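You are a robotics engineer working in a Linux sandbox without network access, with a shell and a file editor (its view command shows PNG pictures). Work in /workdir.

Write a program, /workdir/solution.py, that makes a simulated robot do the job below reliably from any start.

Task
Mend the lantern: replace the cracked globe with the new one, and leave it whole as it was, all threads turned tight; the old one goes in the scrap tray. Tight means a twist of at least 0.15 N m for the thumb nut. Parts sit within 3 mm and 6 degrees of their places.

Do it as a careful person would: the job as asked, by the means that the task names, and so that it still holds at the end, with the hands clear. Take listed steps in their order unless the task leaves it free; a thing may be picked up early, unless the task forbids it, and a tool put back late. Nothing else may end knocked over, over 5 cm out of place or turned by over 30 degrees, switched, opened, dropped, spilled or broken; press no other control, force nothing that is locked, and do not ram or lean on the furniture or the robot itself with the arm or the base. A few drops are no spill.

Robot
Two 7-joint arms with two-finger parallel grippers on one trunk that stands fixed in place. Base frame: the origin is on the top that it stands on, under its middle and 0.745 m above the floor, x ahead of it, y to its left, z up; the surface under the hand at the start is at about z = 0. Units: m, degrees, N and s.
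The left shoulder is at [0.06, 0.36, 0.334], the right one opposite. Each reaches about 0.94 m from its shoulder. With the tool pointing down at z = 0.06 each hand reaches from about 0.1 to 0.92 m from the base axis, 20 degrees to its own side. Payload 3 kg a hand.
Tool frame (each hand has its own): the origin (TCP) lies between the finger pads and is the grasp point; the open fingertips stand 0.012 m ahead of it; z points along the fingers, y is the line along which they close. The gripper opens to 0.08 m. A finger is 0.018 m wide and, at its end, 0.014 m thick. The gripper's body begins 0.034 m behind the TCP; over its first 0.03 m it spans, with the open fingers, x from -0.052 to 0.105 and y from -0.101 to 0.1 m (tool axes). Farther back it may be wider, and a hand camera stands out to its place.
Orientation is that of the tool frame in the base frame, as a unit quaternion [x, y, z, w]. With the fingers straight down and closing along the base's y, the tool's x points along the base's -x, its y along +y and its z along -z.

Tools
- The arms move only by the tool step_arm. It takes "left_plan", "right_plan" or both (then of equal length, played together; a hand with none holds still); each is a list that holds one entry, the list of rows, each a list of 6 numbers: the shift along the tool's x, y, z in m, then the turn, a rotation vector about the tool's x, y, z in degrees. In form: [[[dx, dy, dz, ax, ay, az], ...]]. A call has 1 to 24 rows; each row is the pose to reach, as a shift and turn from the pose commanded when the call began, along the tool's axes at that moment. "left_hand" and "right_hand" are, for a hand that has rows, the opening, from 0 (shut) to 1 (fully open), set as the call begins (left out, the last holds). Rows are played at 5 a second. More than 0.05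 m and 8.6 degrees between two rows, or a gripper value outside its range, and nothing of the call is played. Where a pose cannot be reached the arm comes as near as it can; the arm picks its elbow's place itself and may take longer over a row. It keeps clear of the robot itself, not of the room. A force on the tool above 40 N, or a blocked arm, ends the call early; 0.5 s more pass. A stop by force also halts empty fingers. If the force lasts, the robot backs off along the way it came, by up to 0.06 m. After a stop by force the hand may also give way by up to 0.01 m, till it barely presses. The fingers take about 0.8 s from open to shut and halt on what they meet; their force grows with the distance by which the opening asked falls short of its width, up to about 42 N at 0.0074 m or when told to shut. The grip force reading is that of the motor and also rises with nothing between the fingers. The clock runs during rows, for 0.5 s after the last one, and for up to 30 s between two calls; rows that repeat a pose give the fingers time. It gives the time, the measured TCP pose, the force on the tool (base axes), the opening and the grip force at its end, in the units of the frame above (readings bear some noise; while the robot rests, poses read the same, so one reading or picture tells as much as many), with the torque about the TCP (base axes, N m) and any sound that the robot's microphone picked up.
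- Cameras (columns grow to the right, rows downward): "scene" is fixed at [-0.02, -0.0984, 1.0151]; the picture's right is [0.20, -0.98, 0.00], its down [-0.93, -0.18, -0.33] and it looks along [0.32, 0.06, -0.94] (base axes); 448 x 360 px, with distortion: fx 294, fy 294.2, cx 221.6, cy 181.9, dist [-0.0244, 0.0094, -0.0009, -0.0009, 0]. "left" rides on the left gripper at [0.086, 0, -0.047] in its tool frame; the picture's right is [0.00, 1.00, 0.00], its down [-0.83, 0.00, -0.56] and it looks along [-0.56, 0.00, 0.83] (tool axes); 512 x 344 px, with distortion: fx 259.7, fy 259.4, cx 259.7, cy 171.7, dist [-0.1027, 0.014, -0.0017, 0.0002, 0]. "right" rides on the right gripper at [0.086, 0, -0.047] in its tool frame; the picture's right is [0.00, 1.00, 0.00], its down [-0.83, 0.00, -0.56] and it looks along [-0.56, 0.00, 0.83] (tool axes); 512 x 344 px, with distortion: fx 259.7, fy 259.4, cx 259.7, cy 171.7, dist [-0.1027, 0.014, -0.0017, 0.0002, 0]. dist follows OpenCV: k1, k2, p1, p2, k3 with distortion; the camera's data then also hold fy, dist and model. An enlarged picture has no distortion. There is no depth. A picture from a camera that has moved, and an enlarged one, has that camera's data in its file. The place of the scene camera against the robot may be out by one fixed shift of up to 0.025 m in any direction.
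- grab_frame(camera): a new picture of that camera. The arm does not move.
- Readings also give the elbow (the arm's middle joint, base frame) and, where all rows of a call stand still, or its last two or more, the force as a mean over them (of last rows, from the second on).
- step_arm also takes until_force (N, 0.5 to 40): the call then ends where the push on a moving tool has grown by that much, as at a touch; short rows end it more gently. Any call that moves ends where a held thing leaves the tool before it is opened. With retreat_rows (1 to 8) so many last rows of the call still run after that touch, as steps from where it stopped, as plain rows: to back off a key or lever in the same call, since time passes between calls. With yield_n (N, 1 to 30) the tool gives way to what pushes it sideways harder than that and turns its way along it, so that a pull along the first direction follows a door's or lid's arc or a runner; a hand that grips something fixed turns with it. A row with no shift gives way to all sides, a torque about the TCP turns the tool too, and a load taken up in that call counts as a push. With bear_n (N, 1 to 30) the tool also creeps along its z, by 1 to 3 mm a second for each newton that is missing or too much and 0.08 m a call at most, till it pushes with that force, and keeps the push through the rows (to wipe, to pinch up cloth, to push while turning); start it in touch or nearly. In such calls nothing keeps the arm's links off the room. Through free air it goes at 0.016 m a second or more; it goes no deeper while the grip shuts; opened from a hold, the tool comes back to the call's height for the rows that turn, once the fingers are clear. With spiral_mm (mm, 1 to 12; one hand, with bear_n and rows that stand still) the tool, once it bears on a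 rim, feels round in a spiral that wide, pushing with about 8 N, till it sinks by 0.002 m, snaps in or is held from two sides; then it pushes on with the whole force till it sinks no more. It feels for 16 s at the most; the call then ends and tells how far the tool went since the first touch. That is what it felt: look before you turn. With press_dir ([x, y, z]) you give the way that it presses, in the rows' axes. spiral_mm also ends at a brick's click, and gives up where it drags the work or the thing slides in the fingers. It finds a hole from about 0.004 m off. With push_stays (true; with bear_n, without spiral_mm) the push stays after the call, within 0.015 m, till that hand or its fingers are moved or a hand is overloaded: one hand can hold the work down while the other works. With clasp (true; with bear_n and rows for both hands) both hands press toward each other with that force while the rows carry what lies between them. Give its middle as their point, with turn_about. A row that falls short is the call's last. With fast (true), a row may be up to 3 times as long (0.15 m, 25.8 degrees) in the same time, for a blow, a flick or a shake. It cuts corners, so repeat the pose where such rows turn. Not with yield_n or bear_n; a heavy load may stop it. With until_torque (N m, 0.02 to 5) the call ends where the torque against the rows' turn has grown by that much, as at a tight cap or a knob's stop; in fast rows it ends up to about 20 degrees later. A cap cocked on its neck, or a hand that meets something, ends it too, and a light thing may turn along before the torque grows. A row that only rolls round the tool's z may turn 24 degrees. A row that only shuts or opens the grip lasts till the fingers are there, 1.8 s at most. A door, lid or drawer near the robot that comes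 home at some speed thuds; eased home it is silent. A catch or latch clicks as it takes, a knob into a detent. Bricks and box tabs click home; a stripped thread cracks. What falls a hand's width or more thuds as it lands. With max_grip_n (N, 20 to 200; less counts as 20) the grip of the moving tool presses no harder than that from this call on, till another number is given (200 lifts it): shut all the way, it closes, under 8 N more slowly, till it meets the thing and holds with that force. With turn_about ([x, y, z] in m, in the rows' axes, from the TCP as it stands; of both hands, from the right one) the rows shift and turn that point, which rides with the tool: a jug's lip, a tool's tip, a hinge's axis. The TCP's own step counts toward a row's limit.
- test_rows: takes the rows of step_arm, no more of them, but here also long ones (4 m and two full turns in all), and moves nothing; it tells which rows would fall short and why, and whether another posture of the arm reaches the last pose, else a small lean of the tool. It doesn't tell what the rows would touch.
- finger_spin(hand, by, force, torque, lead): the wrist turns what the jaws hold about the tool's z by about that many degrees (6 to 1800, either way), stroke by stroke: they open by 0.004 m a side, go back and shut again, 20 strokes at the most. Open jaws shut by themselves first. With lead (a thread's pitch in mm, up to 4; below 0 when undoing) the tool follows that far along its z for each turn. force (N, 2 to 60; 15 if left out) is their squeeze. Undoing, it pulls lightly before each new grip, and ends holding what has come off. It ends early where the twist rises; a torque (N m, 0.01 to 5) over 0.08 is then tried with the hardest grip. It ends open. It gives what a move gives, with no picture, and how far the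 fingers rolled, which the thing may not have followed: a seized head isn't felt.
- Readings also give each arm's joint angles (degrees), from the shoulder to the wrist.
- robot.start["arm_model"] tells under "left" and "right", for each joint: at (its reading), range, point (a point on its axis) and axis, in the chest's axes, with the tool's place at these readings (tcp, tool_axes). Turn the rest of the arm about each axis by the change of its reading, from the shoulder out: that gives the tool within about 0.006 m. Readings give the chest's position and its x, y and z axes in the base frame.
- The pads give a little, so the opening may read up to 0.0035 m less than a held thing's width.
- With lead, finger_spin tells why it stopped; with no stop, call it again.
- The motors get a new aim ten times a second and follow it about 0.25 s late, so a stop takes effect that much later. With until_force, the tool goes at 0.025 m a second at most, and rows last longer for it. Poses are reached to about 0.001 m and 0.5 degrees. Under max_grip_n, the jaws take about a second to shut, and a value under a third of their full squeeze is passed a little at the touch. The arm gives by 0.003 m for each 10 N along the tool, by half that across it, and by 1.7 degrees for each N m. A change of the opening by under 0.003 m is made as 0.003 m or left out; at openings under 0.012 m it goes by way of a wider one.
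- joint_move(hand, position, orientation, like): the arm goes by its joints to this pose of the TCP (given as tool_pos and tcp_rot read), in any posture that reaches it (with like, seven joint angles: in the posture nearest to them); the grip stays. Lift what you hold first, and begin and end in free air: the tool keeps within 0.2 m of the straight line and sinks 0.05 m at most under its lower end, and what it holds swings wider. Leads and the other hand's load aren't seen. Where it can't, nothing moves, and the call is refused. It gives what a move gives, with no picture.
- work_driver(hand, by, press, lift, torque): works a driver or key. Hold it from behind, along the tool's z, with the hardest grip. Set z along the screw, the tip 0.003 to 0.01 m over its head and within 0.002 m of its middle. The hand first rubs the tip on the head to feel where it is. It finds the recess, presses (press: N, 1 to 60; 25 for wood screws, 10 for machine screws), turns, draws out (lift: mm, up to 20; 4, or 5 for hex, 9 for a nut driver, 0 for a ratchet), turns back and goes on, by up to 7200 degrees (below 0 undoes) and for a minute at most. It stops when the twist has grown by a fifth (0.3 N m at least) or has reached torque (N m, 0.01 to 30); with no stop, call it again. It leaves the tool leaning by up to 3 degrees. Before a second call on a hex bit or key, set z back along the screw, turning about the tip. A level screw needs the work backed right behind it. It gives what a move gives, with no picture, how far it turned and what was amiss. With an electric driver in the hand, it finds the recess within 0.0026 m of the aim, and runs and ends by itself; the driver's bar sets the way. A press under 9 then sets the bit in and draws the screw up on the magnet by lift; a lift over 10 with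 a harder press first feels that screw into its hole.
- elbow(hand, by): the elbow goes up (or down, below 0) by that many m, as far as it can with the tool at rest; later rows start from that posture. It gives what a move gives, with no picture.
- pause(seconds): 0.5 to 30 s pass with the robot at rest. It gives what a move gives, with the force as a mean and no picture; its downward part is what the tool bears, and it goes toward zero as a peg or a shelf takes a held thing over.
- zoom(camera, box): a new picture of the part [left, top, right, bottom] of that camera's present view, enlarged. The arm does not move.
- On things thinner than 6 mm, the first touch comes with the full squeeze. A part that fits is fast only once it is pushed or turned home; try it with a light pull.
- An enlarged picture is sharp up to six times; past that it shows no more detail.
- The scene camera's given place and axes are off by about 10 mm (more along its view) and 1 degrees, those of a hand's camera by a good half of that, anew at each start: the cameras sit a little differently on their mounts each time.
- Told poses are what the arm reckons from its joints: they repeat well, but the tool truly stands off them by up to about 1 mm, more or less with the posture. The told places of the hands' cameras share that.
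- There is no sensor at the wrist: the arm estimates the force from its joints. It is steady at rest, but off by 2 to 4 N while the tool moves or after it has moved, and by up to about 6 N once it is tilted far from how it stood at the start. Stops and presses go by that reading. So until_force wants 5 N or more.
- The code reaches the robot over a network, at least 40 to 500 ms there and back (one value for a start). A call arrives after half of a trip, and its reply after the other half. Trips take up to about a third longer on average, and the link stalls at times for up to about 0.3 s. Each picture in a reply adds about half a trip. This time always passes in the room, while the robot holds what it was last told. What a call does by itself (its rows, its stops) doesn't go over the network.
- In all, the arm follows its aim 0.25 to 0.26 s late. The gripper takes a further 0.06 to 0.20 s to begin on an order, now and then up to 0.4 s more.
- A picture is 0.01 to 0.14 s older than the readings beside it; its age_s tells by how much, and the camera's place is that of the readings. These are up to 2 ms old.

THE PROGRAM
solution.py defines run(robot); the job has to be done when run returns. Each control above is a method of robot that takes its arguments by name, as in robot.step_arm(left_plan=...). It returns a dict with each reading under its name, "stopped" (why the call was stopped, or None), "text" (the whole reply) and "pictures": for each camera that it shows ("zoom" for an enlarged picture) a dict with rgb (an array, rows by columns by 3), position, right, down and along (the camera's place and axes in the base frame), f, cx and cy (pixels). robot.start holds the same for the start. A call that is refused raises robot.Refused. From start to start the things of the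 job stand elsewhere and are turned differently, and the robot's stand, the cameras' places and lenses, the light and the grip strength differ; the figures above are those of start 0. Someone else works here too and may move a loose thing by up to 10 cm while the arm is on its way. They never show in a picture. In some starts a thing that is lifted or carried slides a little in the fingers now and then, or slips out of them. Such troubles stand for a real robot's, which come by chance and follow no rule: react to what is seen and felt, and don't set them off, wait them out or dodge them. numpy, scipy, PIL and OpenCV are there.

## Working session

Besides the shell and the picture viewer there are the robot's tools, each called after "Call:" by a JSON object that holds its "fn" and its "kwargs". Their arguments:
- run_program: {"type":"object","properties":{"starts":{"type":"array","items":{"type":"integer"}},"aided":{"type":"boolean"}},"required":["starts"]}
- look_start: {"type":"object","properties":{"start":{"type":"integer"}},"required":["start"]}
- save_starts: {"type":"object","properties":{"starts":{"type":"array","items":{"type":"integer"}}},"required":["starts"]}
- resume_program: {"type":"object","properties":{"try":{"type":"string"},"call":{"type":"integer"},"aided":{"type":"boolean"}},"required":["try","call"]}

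Start 0 reads:
clock: 0.0
left_tool_pos: [0.6263, 0.0418, 0.3591]
left_tcp_rot: [0.0, 1.0, 0.0, 0.0]
left_ft_force: [-0.1, 0.1, 0.3]
left_ft_torque: [0.0, 0.0, 0.01]
left_finger_gap: 0.08
left_grasp_force: 0.1
left_joint angles: [25.3, 17.1, 4.7, 91.8, -1.5, 71.2, 30.2]
left_elbow: [0.212, 0.281, 0.6121]
right_tool_pos: [0.4461, -0.4562, 0.3776]
right_tcp_rot: [0.0, 1.0, 0.0, 0.0]
right_ft_force: [0.0, 0.1, 0.0]
right_ft_torque: [-0.02, 0.0, 0.0]
right_finger_gap: 0.08
right_grasp_force: 0.0
right_joint angles: [-11.3, -28.4, -2.4, 140.2, -1.2, 68.1, -12.9]
right_elbow: [-0.017, -0.3481, 0.651]
chest position: [0.0001, 0.0, 0.334]
chest axes: [[1.0, 0.0, 0.0], [0.0, 1.0, 0.0], [0.0, 0.0, 1.0]]
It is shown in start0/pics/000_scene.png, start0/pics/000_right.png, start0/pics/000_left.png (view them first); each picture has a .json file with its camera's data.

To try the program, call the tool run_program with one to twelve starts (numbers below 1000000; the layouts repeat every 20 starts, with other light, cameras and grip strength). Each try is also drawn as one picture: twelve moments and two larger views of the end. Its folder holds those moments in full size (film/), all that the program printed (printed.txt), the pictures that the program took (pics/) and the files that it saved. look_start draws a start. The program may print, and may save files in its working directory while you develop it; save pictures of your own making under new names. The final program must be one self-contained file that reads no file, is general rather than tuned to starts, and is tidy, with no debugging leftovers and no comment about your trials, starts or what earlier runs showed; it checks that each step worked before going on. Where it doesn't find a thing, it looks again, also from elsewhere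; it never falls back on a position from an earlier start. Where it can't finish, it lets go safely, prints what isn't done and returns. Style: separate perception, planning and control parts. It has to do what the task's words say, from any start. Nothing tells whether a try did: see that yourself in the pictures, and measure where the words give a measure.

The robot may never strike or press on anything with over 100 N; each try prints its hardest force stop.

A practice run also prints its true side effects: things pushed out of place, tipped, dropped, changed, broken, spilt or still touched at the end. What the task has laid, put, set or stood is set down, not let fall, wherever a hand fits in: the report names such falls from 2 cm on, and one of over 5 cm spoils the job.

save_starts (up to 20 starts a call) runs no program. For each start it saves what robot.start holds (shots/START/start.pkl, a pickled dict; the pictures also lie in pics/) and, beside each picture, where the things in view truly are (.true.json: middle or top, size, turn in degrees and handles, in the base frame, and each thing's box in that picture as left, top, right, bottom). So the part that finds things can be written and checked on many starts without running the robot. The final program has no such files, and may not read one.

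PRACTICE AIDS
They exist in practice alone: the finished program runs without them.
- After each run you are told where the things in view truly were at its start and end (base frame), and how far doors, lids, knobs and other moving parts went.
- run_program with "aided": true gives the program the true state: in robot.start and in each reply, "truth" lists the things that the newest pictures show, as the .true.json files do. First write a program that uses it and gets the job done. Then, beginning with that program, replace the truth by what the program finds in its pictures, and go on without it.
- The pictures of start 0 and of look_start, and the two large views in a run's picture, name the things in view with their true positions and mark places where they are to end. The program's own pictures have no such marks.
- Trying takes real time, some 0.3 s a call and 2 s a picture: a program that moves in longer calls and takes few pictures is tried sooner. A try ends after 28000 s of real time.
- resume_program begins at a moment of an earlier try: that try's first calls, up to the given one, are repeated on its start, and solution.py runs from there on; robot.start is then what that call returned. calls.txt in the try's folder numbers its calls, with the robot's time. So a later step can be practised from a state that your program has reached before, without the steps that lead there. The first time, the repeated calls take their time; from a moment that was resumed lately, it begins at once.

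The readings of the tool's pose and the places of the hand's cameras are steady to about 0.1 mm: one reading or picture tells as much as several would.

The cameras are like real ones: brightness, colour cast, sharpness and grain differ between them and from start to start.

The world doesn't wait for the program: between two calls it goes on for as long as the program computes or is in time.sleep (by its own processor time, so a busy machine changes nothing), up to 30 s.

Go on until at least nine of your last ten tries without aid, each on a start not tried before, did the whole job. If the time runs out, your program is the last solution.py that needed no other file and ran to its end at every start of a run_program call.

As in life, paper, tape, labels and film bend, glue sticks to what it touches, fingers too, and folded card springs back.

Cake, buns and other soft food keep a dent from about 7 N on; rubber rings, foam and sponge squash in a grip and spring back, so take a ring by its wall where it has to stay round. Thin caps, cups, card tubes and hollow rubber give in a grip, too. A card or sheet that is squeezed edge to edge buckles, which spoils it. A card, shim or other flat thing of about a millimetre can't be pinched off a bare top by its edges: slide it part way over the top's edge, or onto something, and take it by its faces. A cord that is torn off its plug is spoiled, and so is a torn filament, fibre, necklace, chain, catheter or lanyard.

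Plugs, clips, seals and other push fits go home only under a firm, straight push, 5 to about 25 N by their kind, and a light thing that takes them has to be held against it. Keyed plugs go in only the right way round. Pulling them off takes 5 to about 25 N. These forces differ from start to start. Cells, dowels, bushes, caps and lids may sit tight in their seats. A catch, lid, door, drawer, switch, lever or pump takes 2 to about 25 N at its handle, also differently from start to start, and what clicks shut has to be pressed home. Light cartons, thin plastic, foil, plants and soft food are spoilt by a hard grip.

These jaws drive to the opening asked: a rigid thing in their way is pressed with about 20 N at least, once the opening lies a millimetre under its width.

```bash
cd /workdir; ls -laR . | head -60; cat start0/pics/*.json; nproc; free -g; python3 -c "import cv2, scipy, numpy; print(cv2.__version__, scipy.__version__, numpy.__version__)"; pip list 2>/dev/null
```

```text
.:
total 16
drwxr-xr-x  4 agent agent 4096 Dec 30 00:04 .
drwxr-xr-x 22 root  root  4096 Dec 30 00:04 ..
drwxr-xr-x  2 agent agent 4096 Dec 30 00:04 pics
drwxr-xr-x  3 agent agent 4096 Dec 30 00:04 start0

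./pics:
total 8
drwxr-xr-x 2 agent agent 4096 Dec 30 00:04 .
drwxr-xr-x 4 agent agent 4096 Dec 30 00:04 ..

./start0:
total 12
drwxr-xr-x 3 agent agent 4096 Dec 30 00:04 .
drwxr-xr-x 4 agent agent 4096 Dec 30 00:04 ..
drwxr-xr-x 2 agent agent 4096 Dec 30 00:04 pics

./start0/pics:
total 732
drwxr-xr-x 2 agent agent   4096 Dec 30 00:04 .
drwxr-xr-x 3 agent agent   4096 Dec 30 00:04 ..
-rw-r--r-- 1 agent agent    268 Jan  1  1970 000_left.json
-rw-r--r-- 1 agent agent 259598 Jan  1  1970 000_left.png
-rw-r--r-- 1 agent agent    270 Jan  1  1970 000_right.json
-rw-r--r-- 1 agent agent 224778 Jan  1  1970 000_right.png
-rw-r--r-- 1 agent agent    277 Jan  1  1970 000_scene.json
-rw-r--r-- 1 agent agent 239214 Jan  1  1970 000_scene.png
{"position": [0.5404, 0.0429, 0.4076], "right": [0.0003, 1.0, 0.0002], "down": [0.827, -0.0004, 0.5621], "along": [0.5621, 0.0, -0.827], "f": 259.7, "cx": 259.7, "cy": 171.7, "fy": 259.4, "dist": [-0.1027, 0.014, -0.0017, 0.0002, 0], "model": "radial", "age_s": 0.086}{"position": [0.3614, -0.4558, 0.4248], "right": [-0.0006, 1.0, -0.0], "down": [0.827, 0.0005, 0.5622], "along": [0.5622, 0.0003, -0.827], "f": 259.7, "cx": 259.7, "cy": 171.7, "fy": 259.4, "dist": [-0.1027, 0.014, -0.0017, 0.0002, 0], "model": "radial", "age_s": 0.093}{"position": [-0.02, -0.0984, 1.0151], "right": [0.1951, -0.9808, 0.0], "down": [-0.926, -0.1842, -0.3297], "along": [0.3233, 0.0643, -0.9441], "f": 294.0, "cx": 221.6, "cy": 181.9, "fy": 294.2, "dist": [-0.0244, 0.0094, -0.0009, -0.0009, 0], "model": "radial", "age_s": 0.081}2
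               total        used        free      shared  buff/cache   available
Mem:               3           0           3           0           0           3
Swap:              0           0           0
4.12.0 1.16.1 2.3.5
```

View /workdir/start0/pics/000_scene.png

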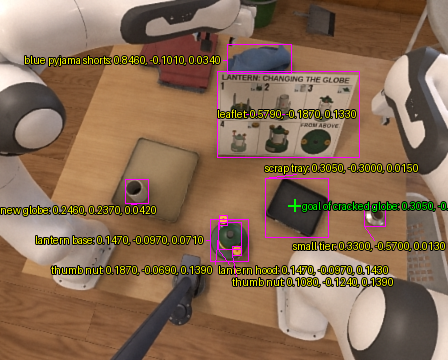

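View /workdir/start0/pics/000_left.png

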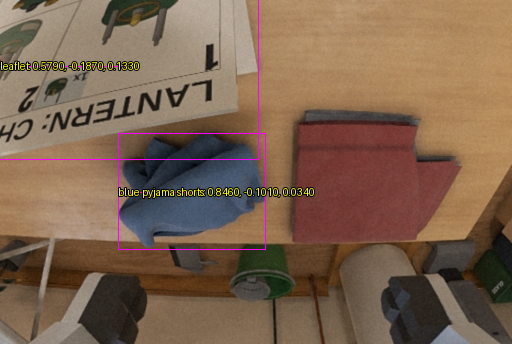

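View /workdir/start0/pics/000_right.png

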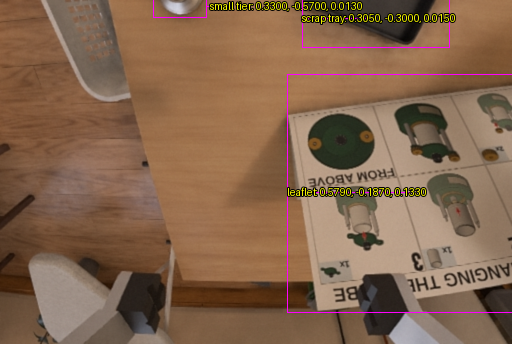

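Call:
{"fn": "save_starts", "kwargs": {"starts": [0,1,2,3,4,5,6,7,8,9,10,11,12,13,14,15,16,17,18,19]}}

```text
shots/0: start.pkl, pics/000_scene.true.json, pics/000_right.true.json, pics/000_left.true.json
shots/1: start.pkl, pics/000_scene.true.json, pics/000_right.true.json, pics/000_left.true.json
shots/2: start.pkl, pics/000_scene.true.json, pics/000_right.true.json, pics/000_left.true.json
shots/3: start.pkl, pics/000_scene.true.json, pics/000_right.true.json, pics/000_left.true.json
shots/4: start.pkl, pics/000_scene.true.json, pics/000_right.true.json, pics/000_left.true.json
shots/5: start.pkl, pics/000_scene.true.json, pics/000_right.true.json, pics/000_left.true.json
shots/6: start.pkl, pics/000_scene.true.json, pics/000_right.true.json, pics/000_left.true.json
shots/7: start.pkl, pics/000_scene.true.json, pics/000_right.true.json, pics/000_left.true.json
shots/8: start.pkl, pics/000_scene.true.json, pics/000_right.true.json, pics/000_left.true.json
shots/9: start.pkl, pics/000_scene.true.json, pics/000_right.true.json, pics/000_left.true.json
shots/10: start.pkl, pics/000_scene.true.json, pics/000_right.true.json, pics/000_left.true.json
shots/11: start.pkl, pics/000_scene.true.json, pics/000_right.true.json, pics/000_left.true.json
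shots/12: start.pkl, pics/000_scene.true.json, pics/000_right.true.json, pics/000_left.true.json
shots/13: start.pkl, pics/000_scene.true.json, pics/000_right.true.json, pics/000_left.true.json
shots/14: start.pkl, pics/000_scene.true.json, pics/000_right.true.json, pics/000_left.true.json
shots/15: start.pkl, pics/000_scene.true.json, pics/000_right.true.json, pics/000_left.true.json
shots/16: start.pkl, pics/000_scene.true.json, pics/000_right.true.json, pics/000_left.true.json
shots/17: start.pkl, pics/000_scene.true.json, pics/000_right.true.json, pics/000_left.true.json
shots/18: start.pkl, pics/000_scene.true.json, pics/000_right.true.json, pics/000_left.true.json
shots/19: start.pkl, pics/000_scene.true.json, pics/000_right.true.json, pics/000_left.true.json
```

```bash
cd /workdir; ls -R shots/0; for c in scene left right; do cat shots/0/pics/000_$c.true.json; echo; done; python3 -c "
import pickle
s=pickle.load(open('shots/0/start.pkl','rb'))
for k,v in s.items():
    if k=='pictures':
        for c,p in v.items(): print(c,{a:(b if a!='rgb' else b.shape) for a,b in p.items()})
    else: print(k,':',v)
"
```

```text
shots/0:
pics
start.pkl

shots/0/pics:
000_left.json
000_left.png
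000_left.true.json
000_right.json
000_right.png
000_right.true.json
000_scene.json
000_scene.png
000_scene.true.json
{"time_s": 0.0, "things": [{"name": "lantern base", "centre": [0.147, -0.097, 0.071], "size": [0.12, 0.12, 0.141], "yaw": -145.0, "tilt": 0, "foot_top_z": [0.0, 0.141], "box": [210, 219, 248, 261]}, {"name": "new globe", "centre": [0.246, 0.237, 0.042], "size": [0.056, 0.056, 0.075], "yaw": 124.0, "tilt": 0, "foot_top_z": [0.004, 0.079], "box": [125, 179, 148, 203]}, {"name": "lantern hood", "centre": [0.147, -0.097, 0.143], "size": [0.118, 0.068, 0.041], "yaw": -145.0, "tilt": 0, "foot_top_z": [0.122, 0.163], "box": [218, 222, 241, 249]}, {"name": "thumb nut", "centre": [0.187, -0.069, 0.139], "size": [0.025, 0.025, 0.014], "yaw": -145.0, "tilt": 0, "foot_top_z": [0.132, 0.146], "box": [219, 215, 227, 225]}, {"name": "thumb nut", "centre": [0.108, -0.124, 0.139], "size": [0.025, 0.025, 0.014], "yaw": -145.0, "tilt": 0, "foot_top_z": [0.132, 0.146], "box": [232, 246, 241, 255]}, {"name": "scrap tray", "top": [0.305, -0.3, 0.004], "size": [0.162, 0.142], "yaw": -107.0}, {"name": "leaflet", "centre": [0.579, -0.187, 0.133], "size": [0.42, 0.193, 0.265], "yaw": -80.0, "tilt": 0, "foot_top_z": [0.0, 0.265], "box": [217, 71, 359, 157]}, {"name": "small tier", "centre": [0.33, -0.57, 0.013], "size": [0.072, 0.072, 0.025], "yaw": -93.0, "tilt": 0, "foot_top_z": [0.0, 0.025], "box": [364, 206, 385, 226]}, {"name": "blue pyjama shorts", "centre": [0.846, -0.101, 0.034], "corners": [[0.791, -0.206, 0.001], [0.939, -0.175, 0.034], [0.884, 0.048, 0.002], [0.765, 0.023, 0.003]], "top_z": 0.115, "own_corners": [[0.892, -0.111, 0.001], [0.883, 0.018, 0.001], [0.779, 0.017, 0.006], [0.753, -0.131, 0.002]], "lies_open": 0.18, "neck": [0.826, -0.025, 0.001], "box": [227, 44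, 291, 73]}, {"name": "scrap tray", "centre": [0.305, -0.3, 0.015], "size": [0.17, 0.15, 0.03], "yaw": -107.0, "tilt": 0, "foot_top_z": [0.0, 0.03], "box": [265, 178, 328, 237]}]}
{"time_s": 0.0, "things": [{"name": "lantern base", "centre": [0.147, -0.097, 0.071], "size": [0.12, 0.12, 0.141], "yaw": -145.0, "tilt": 0, "foot_top_z": [0.0, 0.141]}, {"name": "new globe", "centre": [0.246, 0.237, 0.042], "size": [0.056, 0.056, 0.075], "yaw": 124.0, "tilt": 0, "foot_top_z": [0.004, 0.079]}, {"name": "lantern hood", "centre": [0.147, -0.097, 0.143], "size": [0.118, 0.068, 0.041], "yaw": -145.0, "tilt": 0, "foot_top_z": [0.122, 0.163]}, {"name": "thumb nut", "centre": [0.187, -0.069, 0.139], "size": [0.025, 0.025, 0.014], "yaw": -145.0, "tilt": 0, "foot_top_z": [0.132, 0.146]}, {"name": "thumb nut", "centre": [0.108, -0.124, 0.139], "size": [0.025, 0.025, 0.014], "yaw": -145.0, "tilt": 0, "foot_top_z": [0.132, 0.146]}, {"name": "scrap tray", "top": [0.305, -0.3, 0.004], "size": [0.162, 0.142], "yaw": -107.0}, {"name": "leaflet", "centre": [0.579, -0.187, 0.133], "size": [0.42, 0.193, 0.265], "yaw": -80.0, "tilt": 0, "foot_top_z": [0.0, 0.265], "box": [-13, -25, 258, 159]}, {"name": "small tier", "centre": [0.33, -0.57, 0.013], "size": [0.072, 0.072, 0.025], "yaw": -93.0, "tilt": 0, "foot_top_z": [0.0, 0.025]}, {"name": "blue pyjama shorts", "centre": [0.846, -0.101, 0.034], "corners": [[0.791, -0.206, 0.001], [0.939, -0.175, 0.034], [0.884, 0.048, 0.002], [0.765, 0.023, 0.003]], "top_z": 0.115, "own_corners": [[0.892, -0.111, 0.001], [0.883, 0.018, 0.001], [0.779, 0.017, 0.006], [0.753, -0.131, 0.002]], "lies_open": 0.18, "neck": [0.826, -0.025, 0.001], "box": [118, 133, 265, 249]}, {"name": "scrap tray", "centre": [0.305, -0.3, 0.015], "size": [0.17, 0.15, 0.03], "yaw": -107.0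, "tilt": 0, "foot_top_z": [0.0, 0.03]}]}
{"time_s": 0.0, "things": [{"name": "lantern base", "centre": [0.147, -0.097, 0.071], "size": [0.12, 0.12, 0.141], "yaw": -145.0, "tilt": 0, "foot_top_z": [0.0, 0.141]}, {"name": "new globe", "centre": [0.246, 0.237, 0.042], "size": [0.056, 0.056, 0.075], "yaw": 124.0, "tilt": 0, "foot_top_z": [0.004, 0.079]}, {"name": "lantern hood", "centre": [0.147, -0.097, 0.143], "size": [0.118, 0.068, 0.041], "yaw": -145.0, "tilt": 0, "foot_top_z": [0.122, 0.163]}, {"name": "thumb nut", "centre": [0.187, -0.069, 0.139], "size": [0.025, 0.025, 0.014], "yaw": -145.0, "tilt": 0, "foot_top_z": [0.132, 0.146]}, {"name": "thumb nut", "centre": [0.108, -0.124, 0.139], "size": [0.025, 0.025, 0.014], "yaw": -145.0, "tilt": 0, "foot_top_z": [0.132, 0.146]}, {"name": "scrap tray", "top": [0.305, -0.3, 0.004], "size": [0.162, 0.142], "yaw": -107.0}, {"name": "leaflet", "centre": [0.579, -0.187, 0.133], "size": [0.42, 0.193, 0.265], "yaw": -80.0, "tilt": 0, "foot_top_z": [0.0, 0.265], "box": [287, 74, 531, 312]}, {"name": "small tier", "centre": [0.33, -0.57, 0.013], "size": [0.072, 0.072, 0.025], "yaw": -93.0, "tilt": 0, "foot_top_z": [0.0, 0.025], "box": [153, -24, 206, 17]}, {"name": "blue pyjama shorts", "centre": [0.846, -0.101, 0.034], "corners": [[0.791, -0.206, 0.001], [0.939, -0.175, 0.034], [0.884, 0.048, 0.002], [0.765, 0.023, 0.003]], "top_z": 0.115, "own_corners": [[0.892, -0.111, 0.001], [0.883, 0.018, 0.001], [0.779, 0.017, 0.006], [0.753, -0.131, 0.002]], "lies_open": 0.18, "neck": [0.826, -0.025, 0.001]}, {"name": "scrap tray", "centre": [0.305, -0.3, 0.015], "size": [0.17, 0.15, 0.03], "yaw": -107.0, "tilt": 0, "foot_top_z": [0.0, 0.03], "box": [302, -25, 449, 47]}]}
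stopped : None
text : clock: 0.0
left_tool_pos: [0.6263, 0.0418, 0.3591]
left_tcp_rot: [0.0, 1.0, 0.0, 0.0]
left_ft_force: [-0.1, 0.1, 0.3]
left_ft_torque: [0.0, 0.0, 0.01]
left_finger_gap: 0.08
left_grasp_force: 0.1
left_joint angles: [25.3, 17.1, 4.7, 91.8, -1.5, 71.2, 30.2]
left_elbow: [0.212, 0.281, 0.6121]
right_tool_pos: [0.4461, -0.4562, 0.3776]
right_tcp_rot: [0.0, 1.0, 0.0, 0.0]
right_ft_force: [0.0, 0.1, 0.0]
right_ft_torque: [-0.02, 0.0, 0.0]
right_finger_gap: 0.08
right_grasp_force: 0.0
right_joint angles: [-11.3, -28.4, -2.4, 140.2, -1.2, 68.1, -12.9]
right_elbow: [-0.017, -0.3481, 0.651]
chest position: [0.0001, 0.0, 0.334]
chest axes: [[1.0, 0.0, 0.0], [0.0, 1.0, 0.0], [0.0, 0.0, 1.0]]
clock : 0.0
left_tool_pos : [0.6263, 0.0418, 0.3591]
left_tcp_rot : [0.0, 1.0, 0.0, 0.0]
left_ft_force : [-0.1, 0.1, 0.3]
left_ft_torque : [0.0, 0.0, 0.01]
left_finger_gap : 0.08
left_grasp_force : 0.1
left_joint angles : [25.3, 17.1, 4.7, 91.8, -1.5, 71.2, 30.2]
left_elbow : [0.212, 0.281, 0.6121]
right_tool_pos : [0.4461, -0.4562, 0.3776]
right_tcp_rot : [0.0, 1.0, 0.0, 0.0]
right_ft_force : [0.0, 0.1, 0.0]
right_ft_torque : [-0.02, 0.0, 0.0]
right_finger_gap : 0.08
right_grasp_force : 0.0
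right_joint angles : [-11.3, -28.4, -2.4, 140.2, -1.2, 68.1, -12.9]
right_elbow : [-0.017, -0.3481, 0.651]
chest position : [0.0001, 0.0, 0.334]
chest axes : [[1.0, 0.0, 0.0], [0.0, 1.0, 0.0], [0.0, 0.0, 1.0]]
scene {'position': array([-0.02  , -0.0984,  1.0151]), 'right': array([ 0.1951, -0.9808,  0.    ]), 'down': array([-0.926 , -0.1842, -0.3297]), 'along': array([ 0.3233,  0.0643, -0.9441]), 'f': 294.0, 'cx': 221.6, 'cy': 181.9, 'fy': 294.2, 'dist': array([-0.0244,  0.0094, -0.0009, -0.0009,  0.    ]), 'model': 'radial', 'age_s': 0.081, 'rgb': (360, 448, 3)}
right {'position': array([ 0.3614, -0.4558,  0.4248]), 'right': array([-6.e-04,  1.e+00, -0.e+00]), 'down': array([8.270e-01, 5.000e-04, 5.622e-01]), 'along': array([ 5.622e-01,  3.000e-04, -8.270e-01]), 'f': 259.7, 'cx': 259.7, 'cy': 171.7, 'fy': 259.4, 'dist': array([-0.1027,  0.014 , -0.0017,  0.0002,  0.    ]), 'model': 'radial', 'age_s': 0.093, 'rgb': (344, 512, 3)}
left {'position': array([0.5404, 0.0429, 0.4076]), 'right': array([3.e-04, 1.e+00, 2.e-04]), 'down': array([ 8.270e-01, -4.000e-04,  5.621e-01]), 'along': array([ 0.5621,  0.    , -0.827 ]), 'f': 259.7, 'cx': 259.7, 'cy': 171.7, 'fy': 259.4, 'dist': array([-0.1027,  0.014 , -0.0017,  0.0002,  0.    ]), 'model': 'radial', 'age_s': 0.086, 'rgb': (344, 512, 3)}
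arm_model : {'left': {'at': [25.3, 17.06, 4.67, 91.79, -1.46, 71.21, 30.22], 'range': [[-164.0, 164.0], [-99.0, 99.0], [-164.0, 164.0], [6.0, 174.0], [-164.0, 164.0], [-33.0, 179.0], [-209.0, 119.0]], 'point': [[0.06, 0.36, 0.0], [0.06, 0.36, 0.0], [0.1438, 0.3204, 0.3021], [0.212, 0.2807, 0.278], [0.5501, 0.0861, 0.2324], [0.5501, 0.0861, 0.2324], [0.6262, 0.0418, 0.1254]], 'axis': [[0.0, 0.0, -1.0], [0.4274, 0.9041, 0.0], [-0.2652, 0.1254, -0.956], [0.4963, 0.8678, -0.0239], [-0.818, 0.4766, 0.3222], [0.5035, 0.864, 0.0003], [-0.0001, -0.0002, 1.0]], 'slides': [False, False, False, False, False, False, False], 'tcp': [0.6262, 0.0419, 0.0254], 'tool_axes': [[-1.0, 0.0003, -0.0001], [0.0003, 1.0, 0.0002], [0.0001, 0.0002, -1.0]]}, 'right': {'at': [-11.25, -28.36, -2.4, 140.21, -1.24, 68.12, -12.93], 'range': [[-164.0, 164.0], [-99.0, 99.0], [-164.0, 164.0], [6.0, 174.0], [-164.0, 164.0], [-33.0, 179.0], [-209.0, 119.0]], 'point': [[0.06, -0.36, 0.0], [0.06, -0.36, 0.0], [-0.0872, -0.3307, 0.2781], [-0.0167, -0.3483, 0.3173], [0.3602, -0.4365, 0.2508], [0.3602, -0.4365, 0.2508], [0.446, -0.4561, 0.1438]], 'axis': [[0.0, 0.0, 1.0], [0.1951, 0.9808, 0.0], [-0.4658, 0.0927, 0.88], [0.2312, 0.9727, 0.0199], [0.9046, -0.2073, -0.3724], [0.2233, 0.9747, -0.0002], [0.0002, -0.0002, -1.0]], 'slides': [False, False, False, False, False, False, False], 'tcp': [0.446, -0.4562, 0.0438], 'tool_axes': [[-1.0, -0.0005, -0.0002], [-0.0005, 1.0, -0.0002], [0.0002, -0.0002, -1.0]]}}
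```

```bash
cd /workdir; mkdir -p my; cat > montage.py <<'E'
import pickle, numpy as np, cv2
for g in range(0,20,6):
    ims=[]
    for i in range(g,min(g+6,20)):
        s=pickle.load(open(f'shots/{i}/start.pkl','rb'))
        im=s['pictures']['scene']['rgb'][:,:,::-1].copy()
        im=cv2.resize(im,(672,540),interpolation=cv2.INTER_CUBIC)
        cv2.putText(im,str(i),(10,30),0,1,(0,255,255),2)
        ims.append(im)
    while len(ims)<6: ims.append(np.zeros_like(ims[0]))
    cv2.imwrite(f'my/scenes_{g}.png',np.vstack([np.hstack(ims[:3]),np.hstack(ims[3:])]))
E
python3 montage.py
```

```text
(no output)
```

View /workdir/my/scenes_0.png

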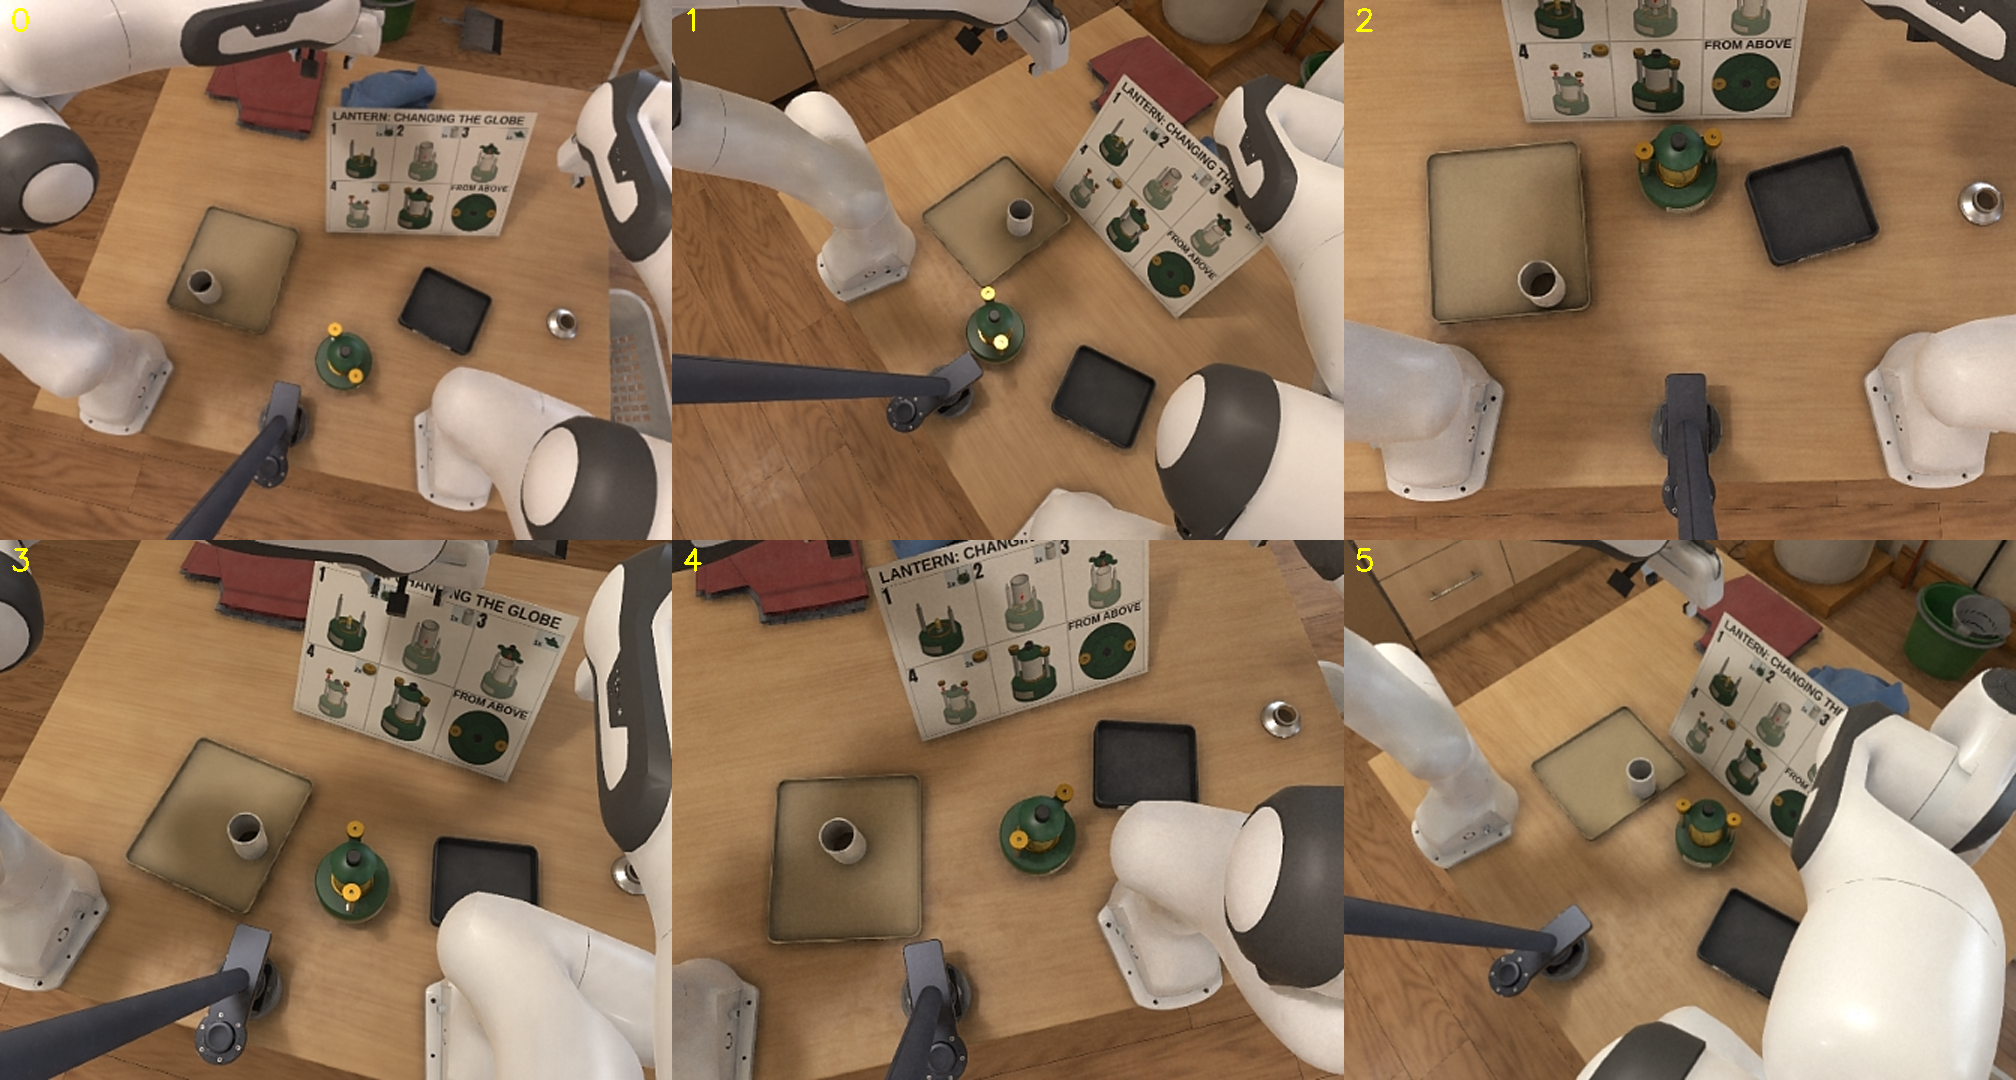

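```bash
cd /workdir; python3 -c "
import json,pickle
for i in range(20):
    t=json.load(open(f'shots/{i}/pics/000_scene.true.json'))['things']
    s=pickle.load(open(f'shots/{i}/start.pkl','rb'))
    print(i,'L',s['left_tool_pos'],'R',s['right_tool_pos'],'cam',s['pictures']['scene']['position'], s['pictures']['scene']['f'],s['chest position'])
    for o in t:
        if 'top' in o or o['name']=='thumb nut': continue
        print('    ',o['name'],o.get('centre'),o.get('size'),o.get('yaw'))
"
```

```text
0 L [0.6263, 0.0418, 0.3591] R [0.4461, -0.4562, 0.3776] cam [-0.02   -0.0984  1.0151] 294.0 [0.0001, 0.0, 0.334]
     lantern base [0.147, -0.097, 0.071] [0.12, 0.12, 0.141] -145.0
     new globe [0.246, 0.237, 0.042] [0.056, 0.056, 0.075] 124.0
     lantern hood [0.147, -0.097, 0.143] [0.118, 0.068, 0.041] -145.0
     leaflet [0.579, -0.187, 0.133] [0.42, 0.193, 0.265] -80.0
     small tier [0.33, -0.57, 0.013] [0.072, 0.072, 0.025] -93.0
     blue pyjama shorts [0.846, -0.101, 0.034] None None
     scrap tray [0.305, -0.3, 0.015] [0.17, 0.15, 0.03] -107.0
1 L [0.3999, 0.3225, 0.3989] R [0.5867, -0.0787, 0.323] cam [ 0.0358 -0.1617  0.969 ] 305.7 [0.0001, 0.0, 0.334]
     lantern base [0.145, 0.04, 0.071] [0.12, 0.12, 0.141] -111.0
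     new globe [0.342, 0.221, 0.042] [0.056, 0.056, 0.075] -135.0
     lantern hood [0.145, 0.04, 0.143] [0.118, 0.068, 0.041] -111.0
     cracked globe [0.145, 0.04, 0.09] [0.056, 0.056, 0.075] -111.0
     leaflet [0.573, 0.054, 0.133] [0.42, 0.193, 0.265] -89.0
     blue pyjama shorts [0.846, -0.001, 0.034] None None
     parts tray [0.307, 0.268, 0.008] [0.24, 0.27, 0.015] -86.0
2 L [0.6253, 0.264, 0.3897] R [0.5097, -0.2581, 0.3029] cam [ 0.0236 -0.0013  1.0498] 470.4 [-0.0001, -0.0001, 0.334]
     lantern base [0.382, 0.002, 0.071] [0.12, 0.12, 0.141] -80.0
     new globe [0.211, 0.204, 0.042] [0.056, 0.056, 0.075] 73.0
     lantern hood [0.382, 0.002, 0.143] [0.118, 0.068, 0.041] -80.0
     cracked globe [0.382, 0.002, 0.09] [0.056, 0.056, 0.075] -80.0
     scrap tray [0.328, -0.2, 0.015] [0.17, 0.15, 0.03] -75.0
     leaflet [0.575, 0.03, 0.133] [0.42, 0.193, 0.265] -90.0
     small tier [0.33, -0.47, 0.013] [0.072, 0.072, 0.025] -93.0
     folded red shorts [0.846, 0.357, 0.024] [0.317, 0.278, 0.016] 91.0
     folded grey shorts [0.853, 0.371, 0.008] [0.317, 0.278, 0.016] 89.0
3 L [0.5427, -0.1069, 0.3144] R [0.3477, -0.4155, 0.3835] cam [-0.0638 -0.1506  0.9343] 378.7 [-0.0001, 0.0001, 0.3341]
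     lantern base [0.194, -0.117, 0.071] [0.12, 0.12, 0.141] -170.0
     new globe [0.227, 0.069, 0.042] [0.056, 0.056, 0.075] -150.0
     lantern hood [0.194, -0.117, 0.143] [0.118, 0.068, 0.041] -170.0
     cracked globe [0.194, -0.117, 0.09] [0.056, 0.056, 0.075] -170.0
     leaflet [0.575, -0.146, 0.133] [0.42, 0.193, 0.265] -98.0
     scrap tray [0.246, -0.327, 0.015] [0.17, 0.15, 0.03] -83.0
     small tier [0.33, -0.57, 0.013] [0.072, 0.072, 0.025] -93.0
4 L [0.591, -0.0144, 0.3226] R [0.4048, -0.5289, 0.404] cam [-0.0119 -0.0752  0.9758] 400.2 [-0.0001, -0.0002, 0.3341]
     lantern base [0.206, -0.2, 0.071] [0.12, 0.12, 0.141] -55.0
     new globe [0.258, 0.1, 0.042] [0.056, 0.056, 0.075] 72.0
     lantern hood [0.206, -0.2, 0.143] [0.118, 0.068, 0.041] -55.0
     cracked globe [0.206, -0.2, 0.09] [0.056, 0.056, 0.075] -55.0
     leaflet [0.537, -0.245, 0.133] [0.42, 0.193, 0.265] -83.0
     small tier [0.33, -0.67, 0.013] [0.072, 0.072, 0.025] -93.0
     folded red shorts [0.846, 0.157, 0.024] [0.317, 0.278, 0.016] 91.0
     blue pyjama shorts [0.846, -0.201, 0.034] None None
     scrap tray [0.291, -0.405, 0.015] [0.17, 0.15, 0.03] -105.0
     folded grey shorts [0.853, 0.171, 0.008] [0.317, 0.278, 0.016] 89.0
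5 L [0.4815, 0.2316, 0.4004] R [0.4735, -0.2603, 0.3249] cam [ 0.0279 -0.2524  0.9676] 333.3 [0.0, -0.0001, 0.3339]
     lantern base [0.355, -0.013, 0.071] [0.12, 0.12, 0.141] -60.0
     new globe [0.343, 0.171, 0.042] [0.056, 0.056, 0.075] 151.0
     lantern hood [0.355, -0.013, 0.143] [0.118, 0.068, 0.041] -60.0
     cracked globe [0.355, -0.013, 0.09] [0.056, 0.056, 0.075] -60.0
     scrap tray [0.28, -0.227, 0.015] [0.17, 0.15, 0.03] -72.0
     leaflet [0.575, 0.03, 0.133] [0.42, 0.193, 0.265] -90.0
     small tier [0.33, -0.47, 0.013] [0.072, 0.072, 0.025] -93.0
     parts tray [0.316, 0.253, 0.008] [0.24, 0.27, 0.015] -93.0
6 L [0.5911, 0.2592, 0.3198] R [0.6074, -0.2927, 0.3431] cam [0.0362 0.1976 0.9919] 285.6 [-0.0, 0.0, 0.3343]
     lantern base [0.31, -0.005, 0.071] [0.12, 0.12, 0.141] -47.0
     new globe [0.225, 0.221, 0.042] [0.056, 0.056, 0.075] 135.0
     lantern hood [0.31, -0.005, 0.143] [0.118, 0.068, 0.041] -47.0
     cracked globe [0.31, -0.005, 0.09] [0.056, 0.056, 0.075] -47.0
     leaflet [0.575, 0.03, 0.133] [0.42, 0.193, 0.265] -90.0
     folded red shorts [0.846, 0.357, 0.024] [0.317, 0.278, 0.016] 91.0
     folded grey shorts [0.853, 0.371, 0.008] [0.317, 0.278, 0.016] 89.0
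     parts tray [0.327, 0.242, 0.008] [0.24, 0.27, 0.015] -90.0
     scrap tray [0.336, -0.206, 0.015] [0.17, 0.15, 0.03] -99.0
7 L [0.4947, 0.4546, 0.3044] R [0.5575, -0.0536, 0.3312] cam [0.015  0.0948 1.0224] 462.4 [0.0002, -0.0, 0.3341]
     lantern base [0.224, 0.066, 0.071] [0.12, 0.12, 0.141] -127.0
     new globe [0.239, 0.301, 0.042] [0.056, 0.056, 0.075] -155.0
     lantern hood [0.224, 0.066, 0.143] [0.118, 0.068, 0.041] -127.0
     cracked globe [0.224, 0.066, 0.09] [0.056, 0.056, 0.075] -127.0
     leaflet [0.547, 0.077, 0.133] [0.42, 0.193, 0.265] -90.0
     parts tray [0.28, 0.316, 0.008] [0.24, 0.27, 0.015] -93.0
     blue pyjama shorts [0.846, 0.049, 0.034] None None
8 L [0.4577, 0.2674, 0.3954] R [0.5488, -0.1714, 0.3323] cam [ 0.0533 -0.0577  1.0049] 470.4 [0.0, -0.0001, 0.3339]
     lantern base [0.261, 0.012, 0.071] [0.12, 0.12, 0.141] -100.0
     new globe [0.247, 0.302, 0.042] [0.056, 0.056, 0.075] -169.0
     lantern hood [0.261, 0.012, 0.143] [0.118, 0.068, 0.041] -100.0
     cracked globe [0.261, 0.012, 0.09] [0.056, 0.056, 0.075] -100.0
     leaflet [0.576, -0.055, 0.133] [0.42, 0.193, 0.265] -94.0
     scrap tray [0.366, -0.218, 0.015] [0.17, 0.15, 0.03] -95.0
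     parts tray [0.297, 0.299, 0.008] [0.24, 0.27, 0.015] -95.0
9 L [0.5379, 0.2004, 0.3904] R [0.5482, -0.1831, 0.3871] cam [-0.0483 -0.0306  0.9503] 407.2 [-0.0, -0.0002, 0.334]
     lantern base [0.373, -0.001, 0.071] [0.12, 0.12, 0.141] -92.0
     new globe [0.255, 0.252, 0.042] [0.056, 0.056, 0.075] -175.0
     lantern hood [0.373, -0.001, 0.143] [0.118, 0.068, 0.041] -92.0
     cracked globe [0.373, -0.001, 0.09] [0.056, 0.056, 0.075] -92.0
     leaflet [0.575, 0.03, 0.133] [0.42, 0.193, 0.265] -90.0
10 L [0.5399, 0.0025, 0.4068] R [0.453, -0.4964, 0.3294] cam [-0.2542  0.4289  0.348 ] 458.5 [0.0, -0.0001, 0.334]
     lantern base [0.224, -0.097, 0.071] [0.12, 0.12, 0.141] -108.0
     new globe [0.33, 0.112, 0.042] [0.056, 0.056, 0.075] 79.0
     lantern hood [0.224, -0.097, 0.143] [0.118, 0.068, 0.041] -108.0
     cracked globe [0.224, -0.097, 0.09] [0.056, 0.056, 0.075] -108.0
     leaflet [0.571, -0.094, 0.133] [0.42, 0.193, 0.265] -89.0
     small tier [0.33, -0.57, 0.013] [0.072, 0.072, 0.025] -93.0
     scrap tray [0.273, -0.294, 0.015] [0.17, 0.15, 0.03] -103.0
11 L [0.5015, 0.4844, 0.3955] R [0.5762, -0.07, 0.3552] cam [0.0058 0.1227 1.0379] 470.4 [0.0003, 0.0001, 0.3342]
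     lantern base [0.268, 0.085, 0.071] [0.12, 0.12, 0.141] -127.0
     new globe [0.34, 0.258, 0.042] [0.056, 0.056, 0.075] 143.0
     lantern hood [0.268, 0.085, 0.143] [0.118, 0.068, 0.041] -127.0
     cracked globe [0.268, 0.085, 0.09] [0.056, 0.056, 0.075] -127.0
     leaflet [0.575, 0.08, 0.133] [0.42, 0.193, 0.265] -90.0
     blue pyjama shorts [0.846, 0.049, 0.034] None None
12 L [0.4823, -0.052, 0.4066] R [0.4142, -0.4239, 0.3666] cam [ 0.0213 -0.0405  1.0107] 449.1 [-0.0002, -0.0001, 0.3341]
     lantern base [0.192, -0.103, 0.071] [0.12, 0.12, 0.141] -117.0
     new globe [0.219, 0.186, 0.042] [0.056, 0.056, 0.075] 137.0
     lantern hood [0.192, -0.103, 0.143] [0.118, 0.068, 0.041] -117.0
     cracked globe [0.192, -0.103, 0.09] [0.056, 0.056, 0.075] -117.0
     leaflet [0.538, -0.159, 0.133] [0.42, 0.193, 0.265] -88.0
     scrap tray [0.3, -0.311, 0.015] [0.17, 0.15, 0.03] -117.0
     small tier [0.28, -0.57, 0.013] [0.072, 0.072, 0.025] -93.0
13 L [0.4841, 0.0342, 0.3298] R [0.4849, -0.4026, 0.3167] cam [-0.1869  0.2823  0.6744] 470.4 [0.0002, -0.0, 0.334]
     lantern base [0.292, -0.058, 0.071] [0.12, 0.12, 0.141] -49.0
     new globe [0.278, 0.1, 0.042] [0.056, 0.056, 0.075] -7.0
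     lantern hood [0.292, -0.058, 0.143] [0.118, 0.068, 0.041] -49.0
     cracked globe [0.292, -0.058, 0.09] [0.056, 0.056, 0.075] -49.0
     leaflet [0.543, -0.058, 0.133] [0.42, 0.193, 0.265] -90.0
     scrap tray [0.29, -0.342, 0.015] [0.17, 0.15, 0.03] -61.0
     small tier [0.33, -0.57, 0.013] [0.072, 0.072, 0.025] -93.0
     parts tray [0.269, 0.188, 0.008] [0.24, 0.27, 0.015] -80.0
14 L [0.5407, 0.0211, 0.3149] R [0.4289, -0.3528, 0.3816] cam [ 0.0865 -0.1613  0.9675] 416.2 [-0.0, 0.0001, 0.3341]
     lantern base [0.36, -0.098, 0.071] [0.12, 0.12, 0.141] -121.0
     new globe [0.254, 0.124, 0.042] [0.056, 0.056, 0.075] -169.0
     lantern hood [0.36, -0.098, 0.143] [0.118, 0.068, 0.041] -121.0
     cracked globe [0.36, -0.098, 0.09] [0.056, 0.056, 0.075] -121.0
     leaflet [0.567, -0.044, 0.133] [0.42, 0.193, 0.265] -90.0
     scrap tray [0.279, -0.3, 0.015] [0.17, 0.15, 0.03] -75.0
     blue pyjama shorts [0.846, -0.101, 0.034] None None
     parts tray [0.263, 0.157, 0.008] [0.24, 0.27, 0.015] -101.0
     small tier [0.33, -0.57, 0.013] [0.072, 0.072, 0.025] -93.0
15 L [0.5436, 0.1825, 0.3878] R [0.596, -0.252, 0.4036] cam [0.0808 0.0232 1.0105] 470.4 [-0.0, -0.0002, 0.334]
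     lantern base [0.334, -0.014, 0.071] [0.12, 0.12, 0.141] -111.0
     new globe [0.257, 0.24, 0.042] [0.056, 0.056, 0.075] 121.0
     lantern hood [0.334, -0.014, 0.143] [0.118, 0.068, 0.041] -111.0
     cracked globe [0.334, -0.014, 0.09] [0.056, 0.056, 0.075] -111.0
     leaflet [0.575, -0.02, 0.133] [0.42, 0.193, 0.265] -90.0
16 L [0.6007, 0.1738, 0.3799] R [0.5026, -0.3278, 0.4102] cam [ 0.0214 -0.161   1.002 ] 348.2 [-0.0001, -0.0001, 0.3341]
     lantern base [0.254, -0.038, 0.071] [0.12, 0.12, 0.141] -133.0
     new globe [0.272, 0.168, 0.042] [0.056, 0.056, 0.075] 31.0
     lantern hood [0.254, -0.038, 0.143] [0.118, 0.068, 0.041] -133.0
     cracked globe [0.254, -0.038, 0.09] [0.056, 0.056, 0.075] -133.0
     leaflet [0.549, -0.103, 0.133] [0.42, 0.193, 0.265] -85.0
     folded red shorts [0.796, 0.307, 0.024] [0.317, 0.278, 0.016] 91.0
     folded grey shorts [0.803, 0.321, 0.008] [0.317, 0.278, 0.016] 89.0
17 L [0.4834, 0.0405, 0.3672] R [0.4599, -0.4502, 0.3391] cam [0.0106 0.0025 1.0002] 455.5 [-0.0001, -0.0001, 0.334]
     lantern base [0.255, -0.122, 0.071] [0.12, 0.12, 0.141] -88.0
     new globe [0.266, 0.186, 0.042] [0.056, 0.056, 0.075] 21.0
     lantern hood [0.255, -0.122, 0.143] [0.118, 0.068, 0.041] -88.0
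     cracked globe [0.255, -0.122, 0.09] [0.056, 0.056, 0.075] -88.0
     leaflet [0.557, -0.036, 0.133] [0.42, 0.193, 0.265] -94.0
     small tier [0.33, -0.57, 0.013] [0.072, 0.072, 0.025] -93.0
     scrap tray [0.274, -0.33, 0.015] [0.17, 0.15, 0.03] -90.0
     parts tray [0.288, 0.2, 0.008] [0.24, 0.27, 0.015] -92.0
18 L [0.5238, 0.3329, 0.371] R [0.5979, -0.1852, 0.3233] cam [-0.1014 -0.1764  1.3398] 470.4 [-0.0, -0.0, 0.334]
     lantern base [0.313, 0.046, 0.071] [0.12, 0.12, 0.141] -123.0
     new globe [0.217, 0.238, 0.042] [0.056, 0.056, 0.075] 54.0
     lantern hood [0.313, 0.046, 0.143] [0.118, 0.068, 0.041] -123.0
     cracked globe [0.313, 0.046, 0.09] [0.056, 0.056, 0.075] -123.0
     leaflet [0.574, 0.077, 0.133] [0.42, 0.193, 0.265] -90.0
     scrap tray [0.327, -0.233, 0.015] [0.17, 0.15, 0.03] -54.0
     blue pyjama shorts [0.846, -0.001, 0.034] None None
     parts tray [0.311, 0.274, 0.008] [0.24, 0.27, 0.015] -87.0
19 L [0.5647, 0.0951, 0.3841] R [0.4924, -0.3244, 0.3076] cam [-0.0695 -0.125   1.3138] 470.4 [-0.0001, 0.0001, 0.3341]
     lantern base [0.235, -0.069, 0.071] [0.12, 0.12, 0.141] -80.0
     new globe [0.245, 0.117, 0.042] [0.056, 0.056, 0.075] 27.0
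     lantern hood [0.235, -0.069, 0.143] [0.118, 0.068, 0.041] -80.0
     cracked globe [0.235, -0.069, 0.09] [0.056, 0.056, 0.075] -80.0
     leaflet [0.586, -0.136, 0.133] [0.42, 0.193, 0.265] -86.0
     scrap tray [0.31, -0.263, 0.015] [0.17, 0.15, 0.03] -103.0
```

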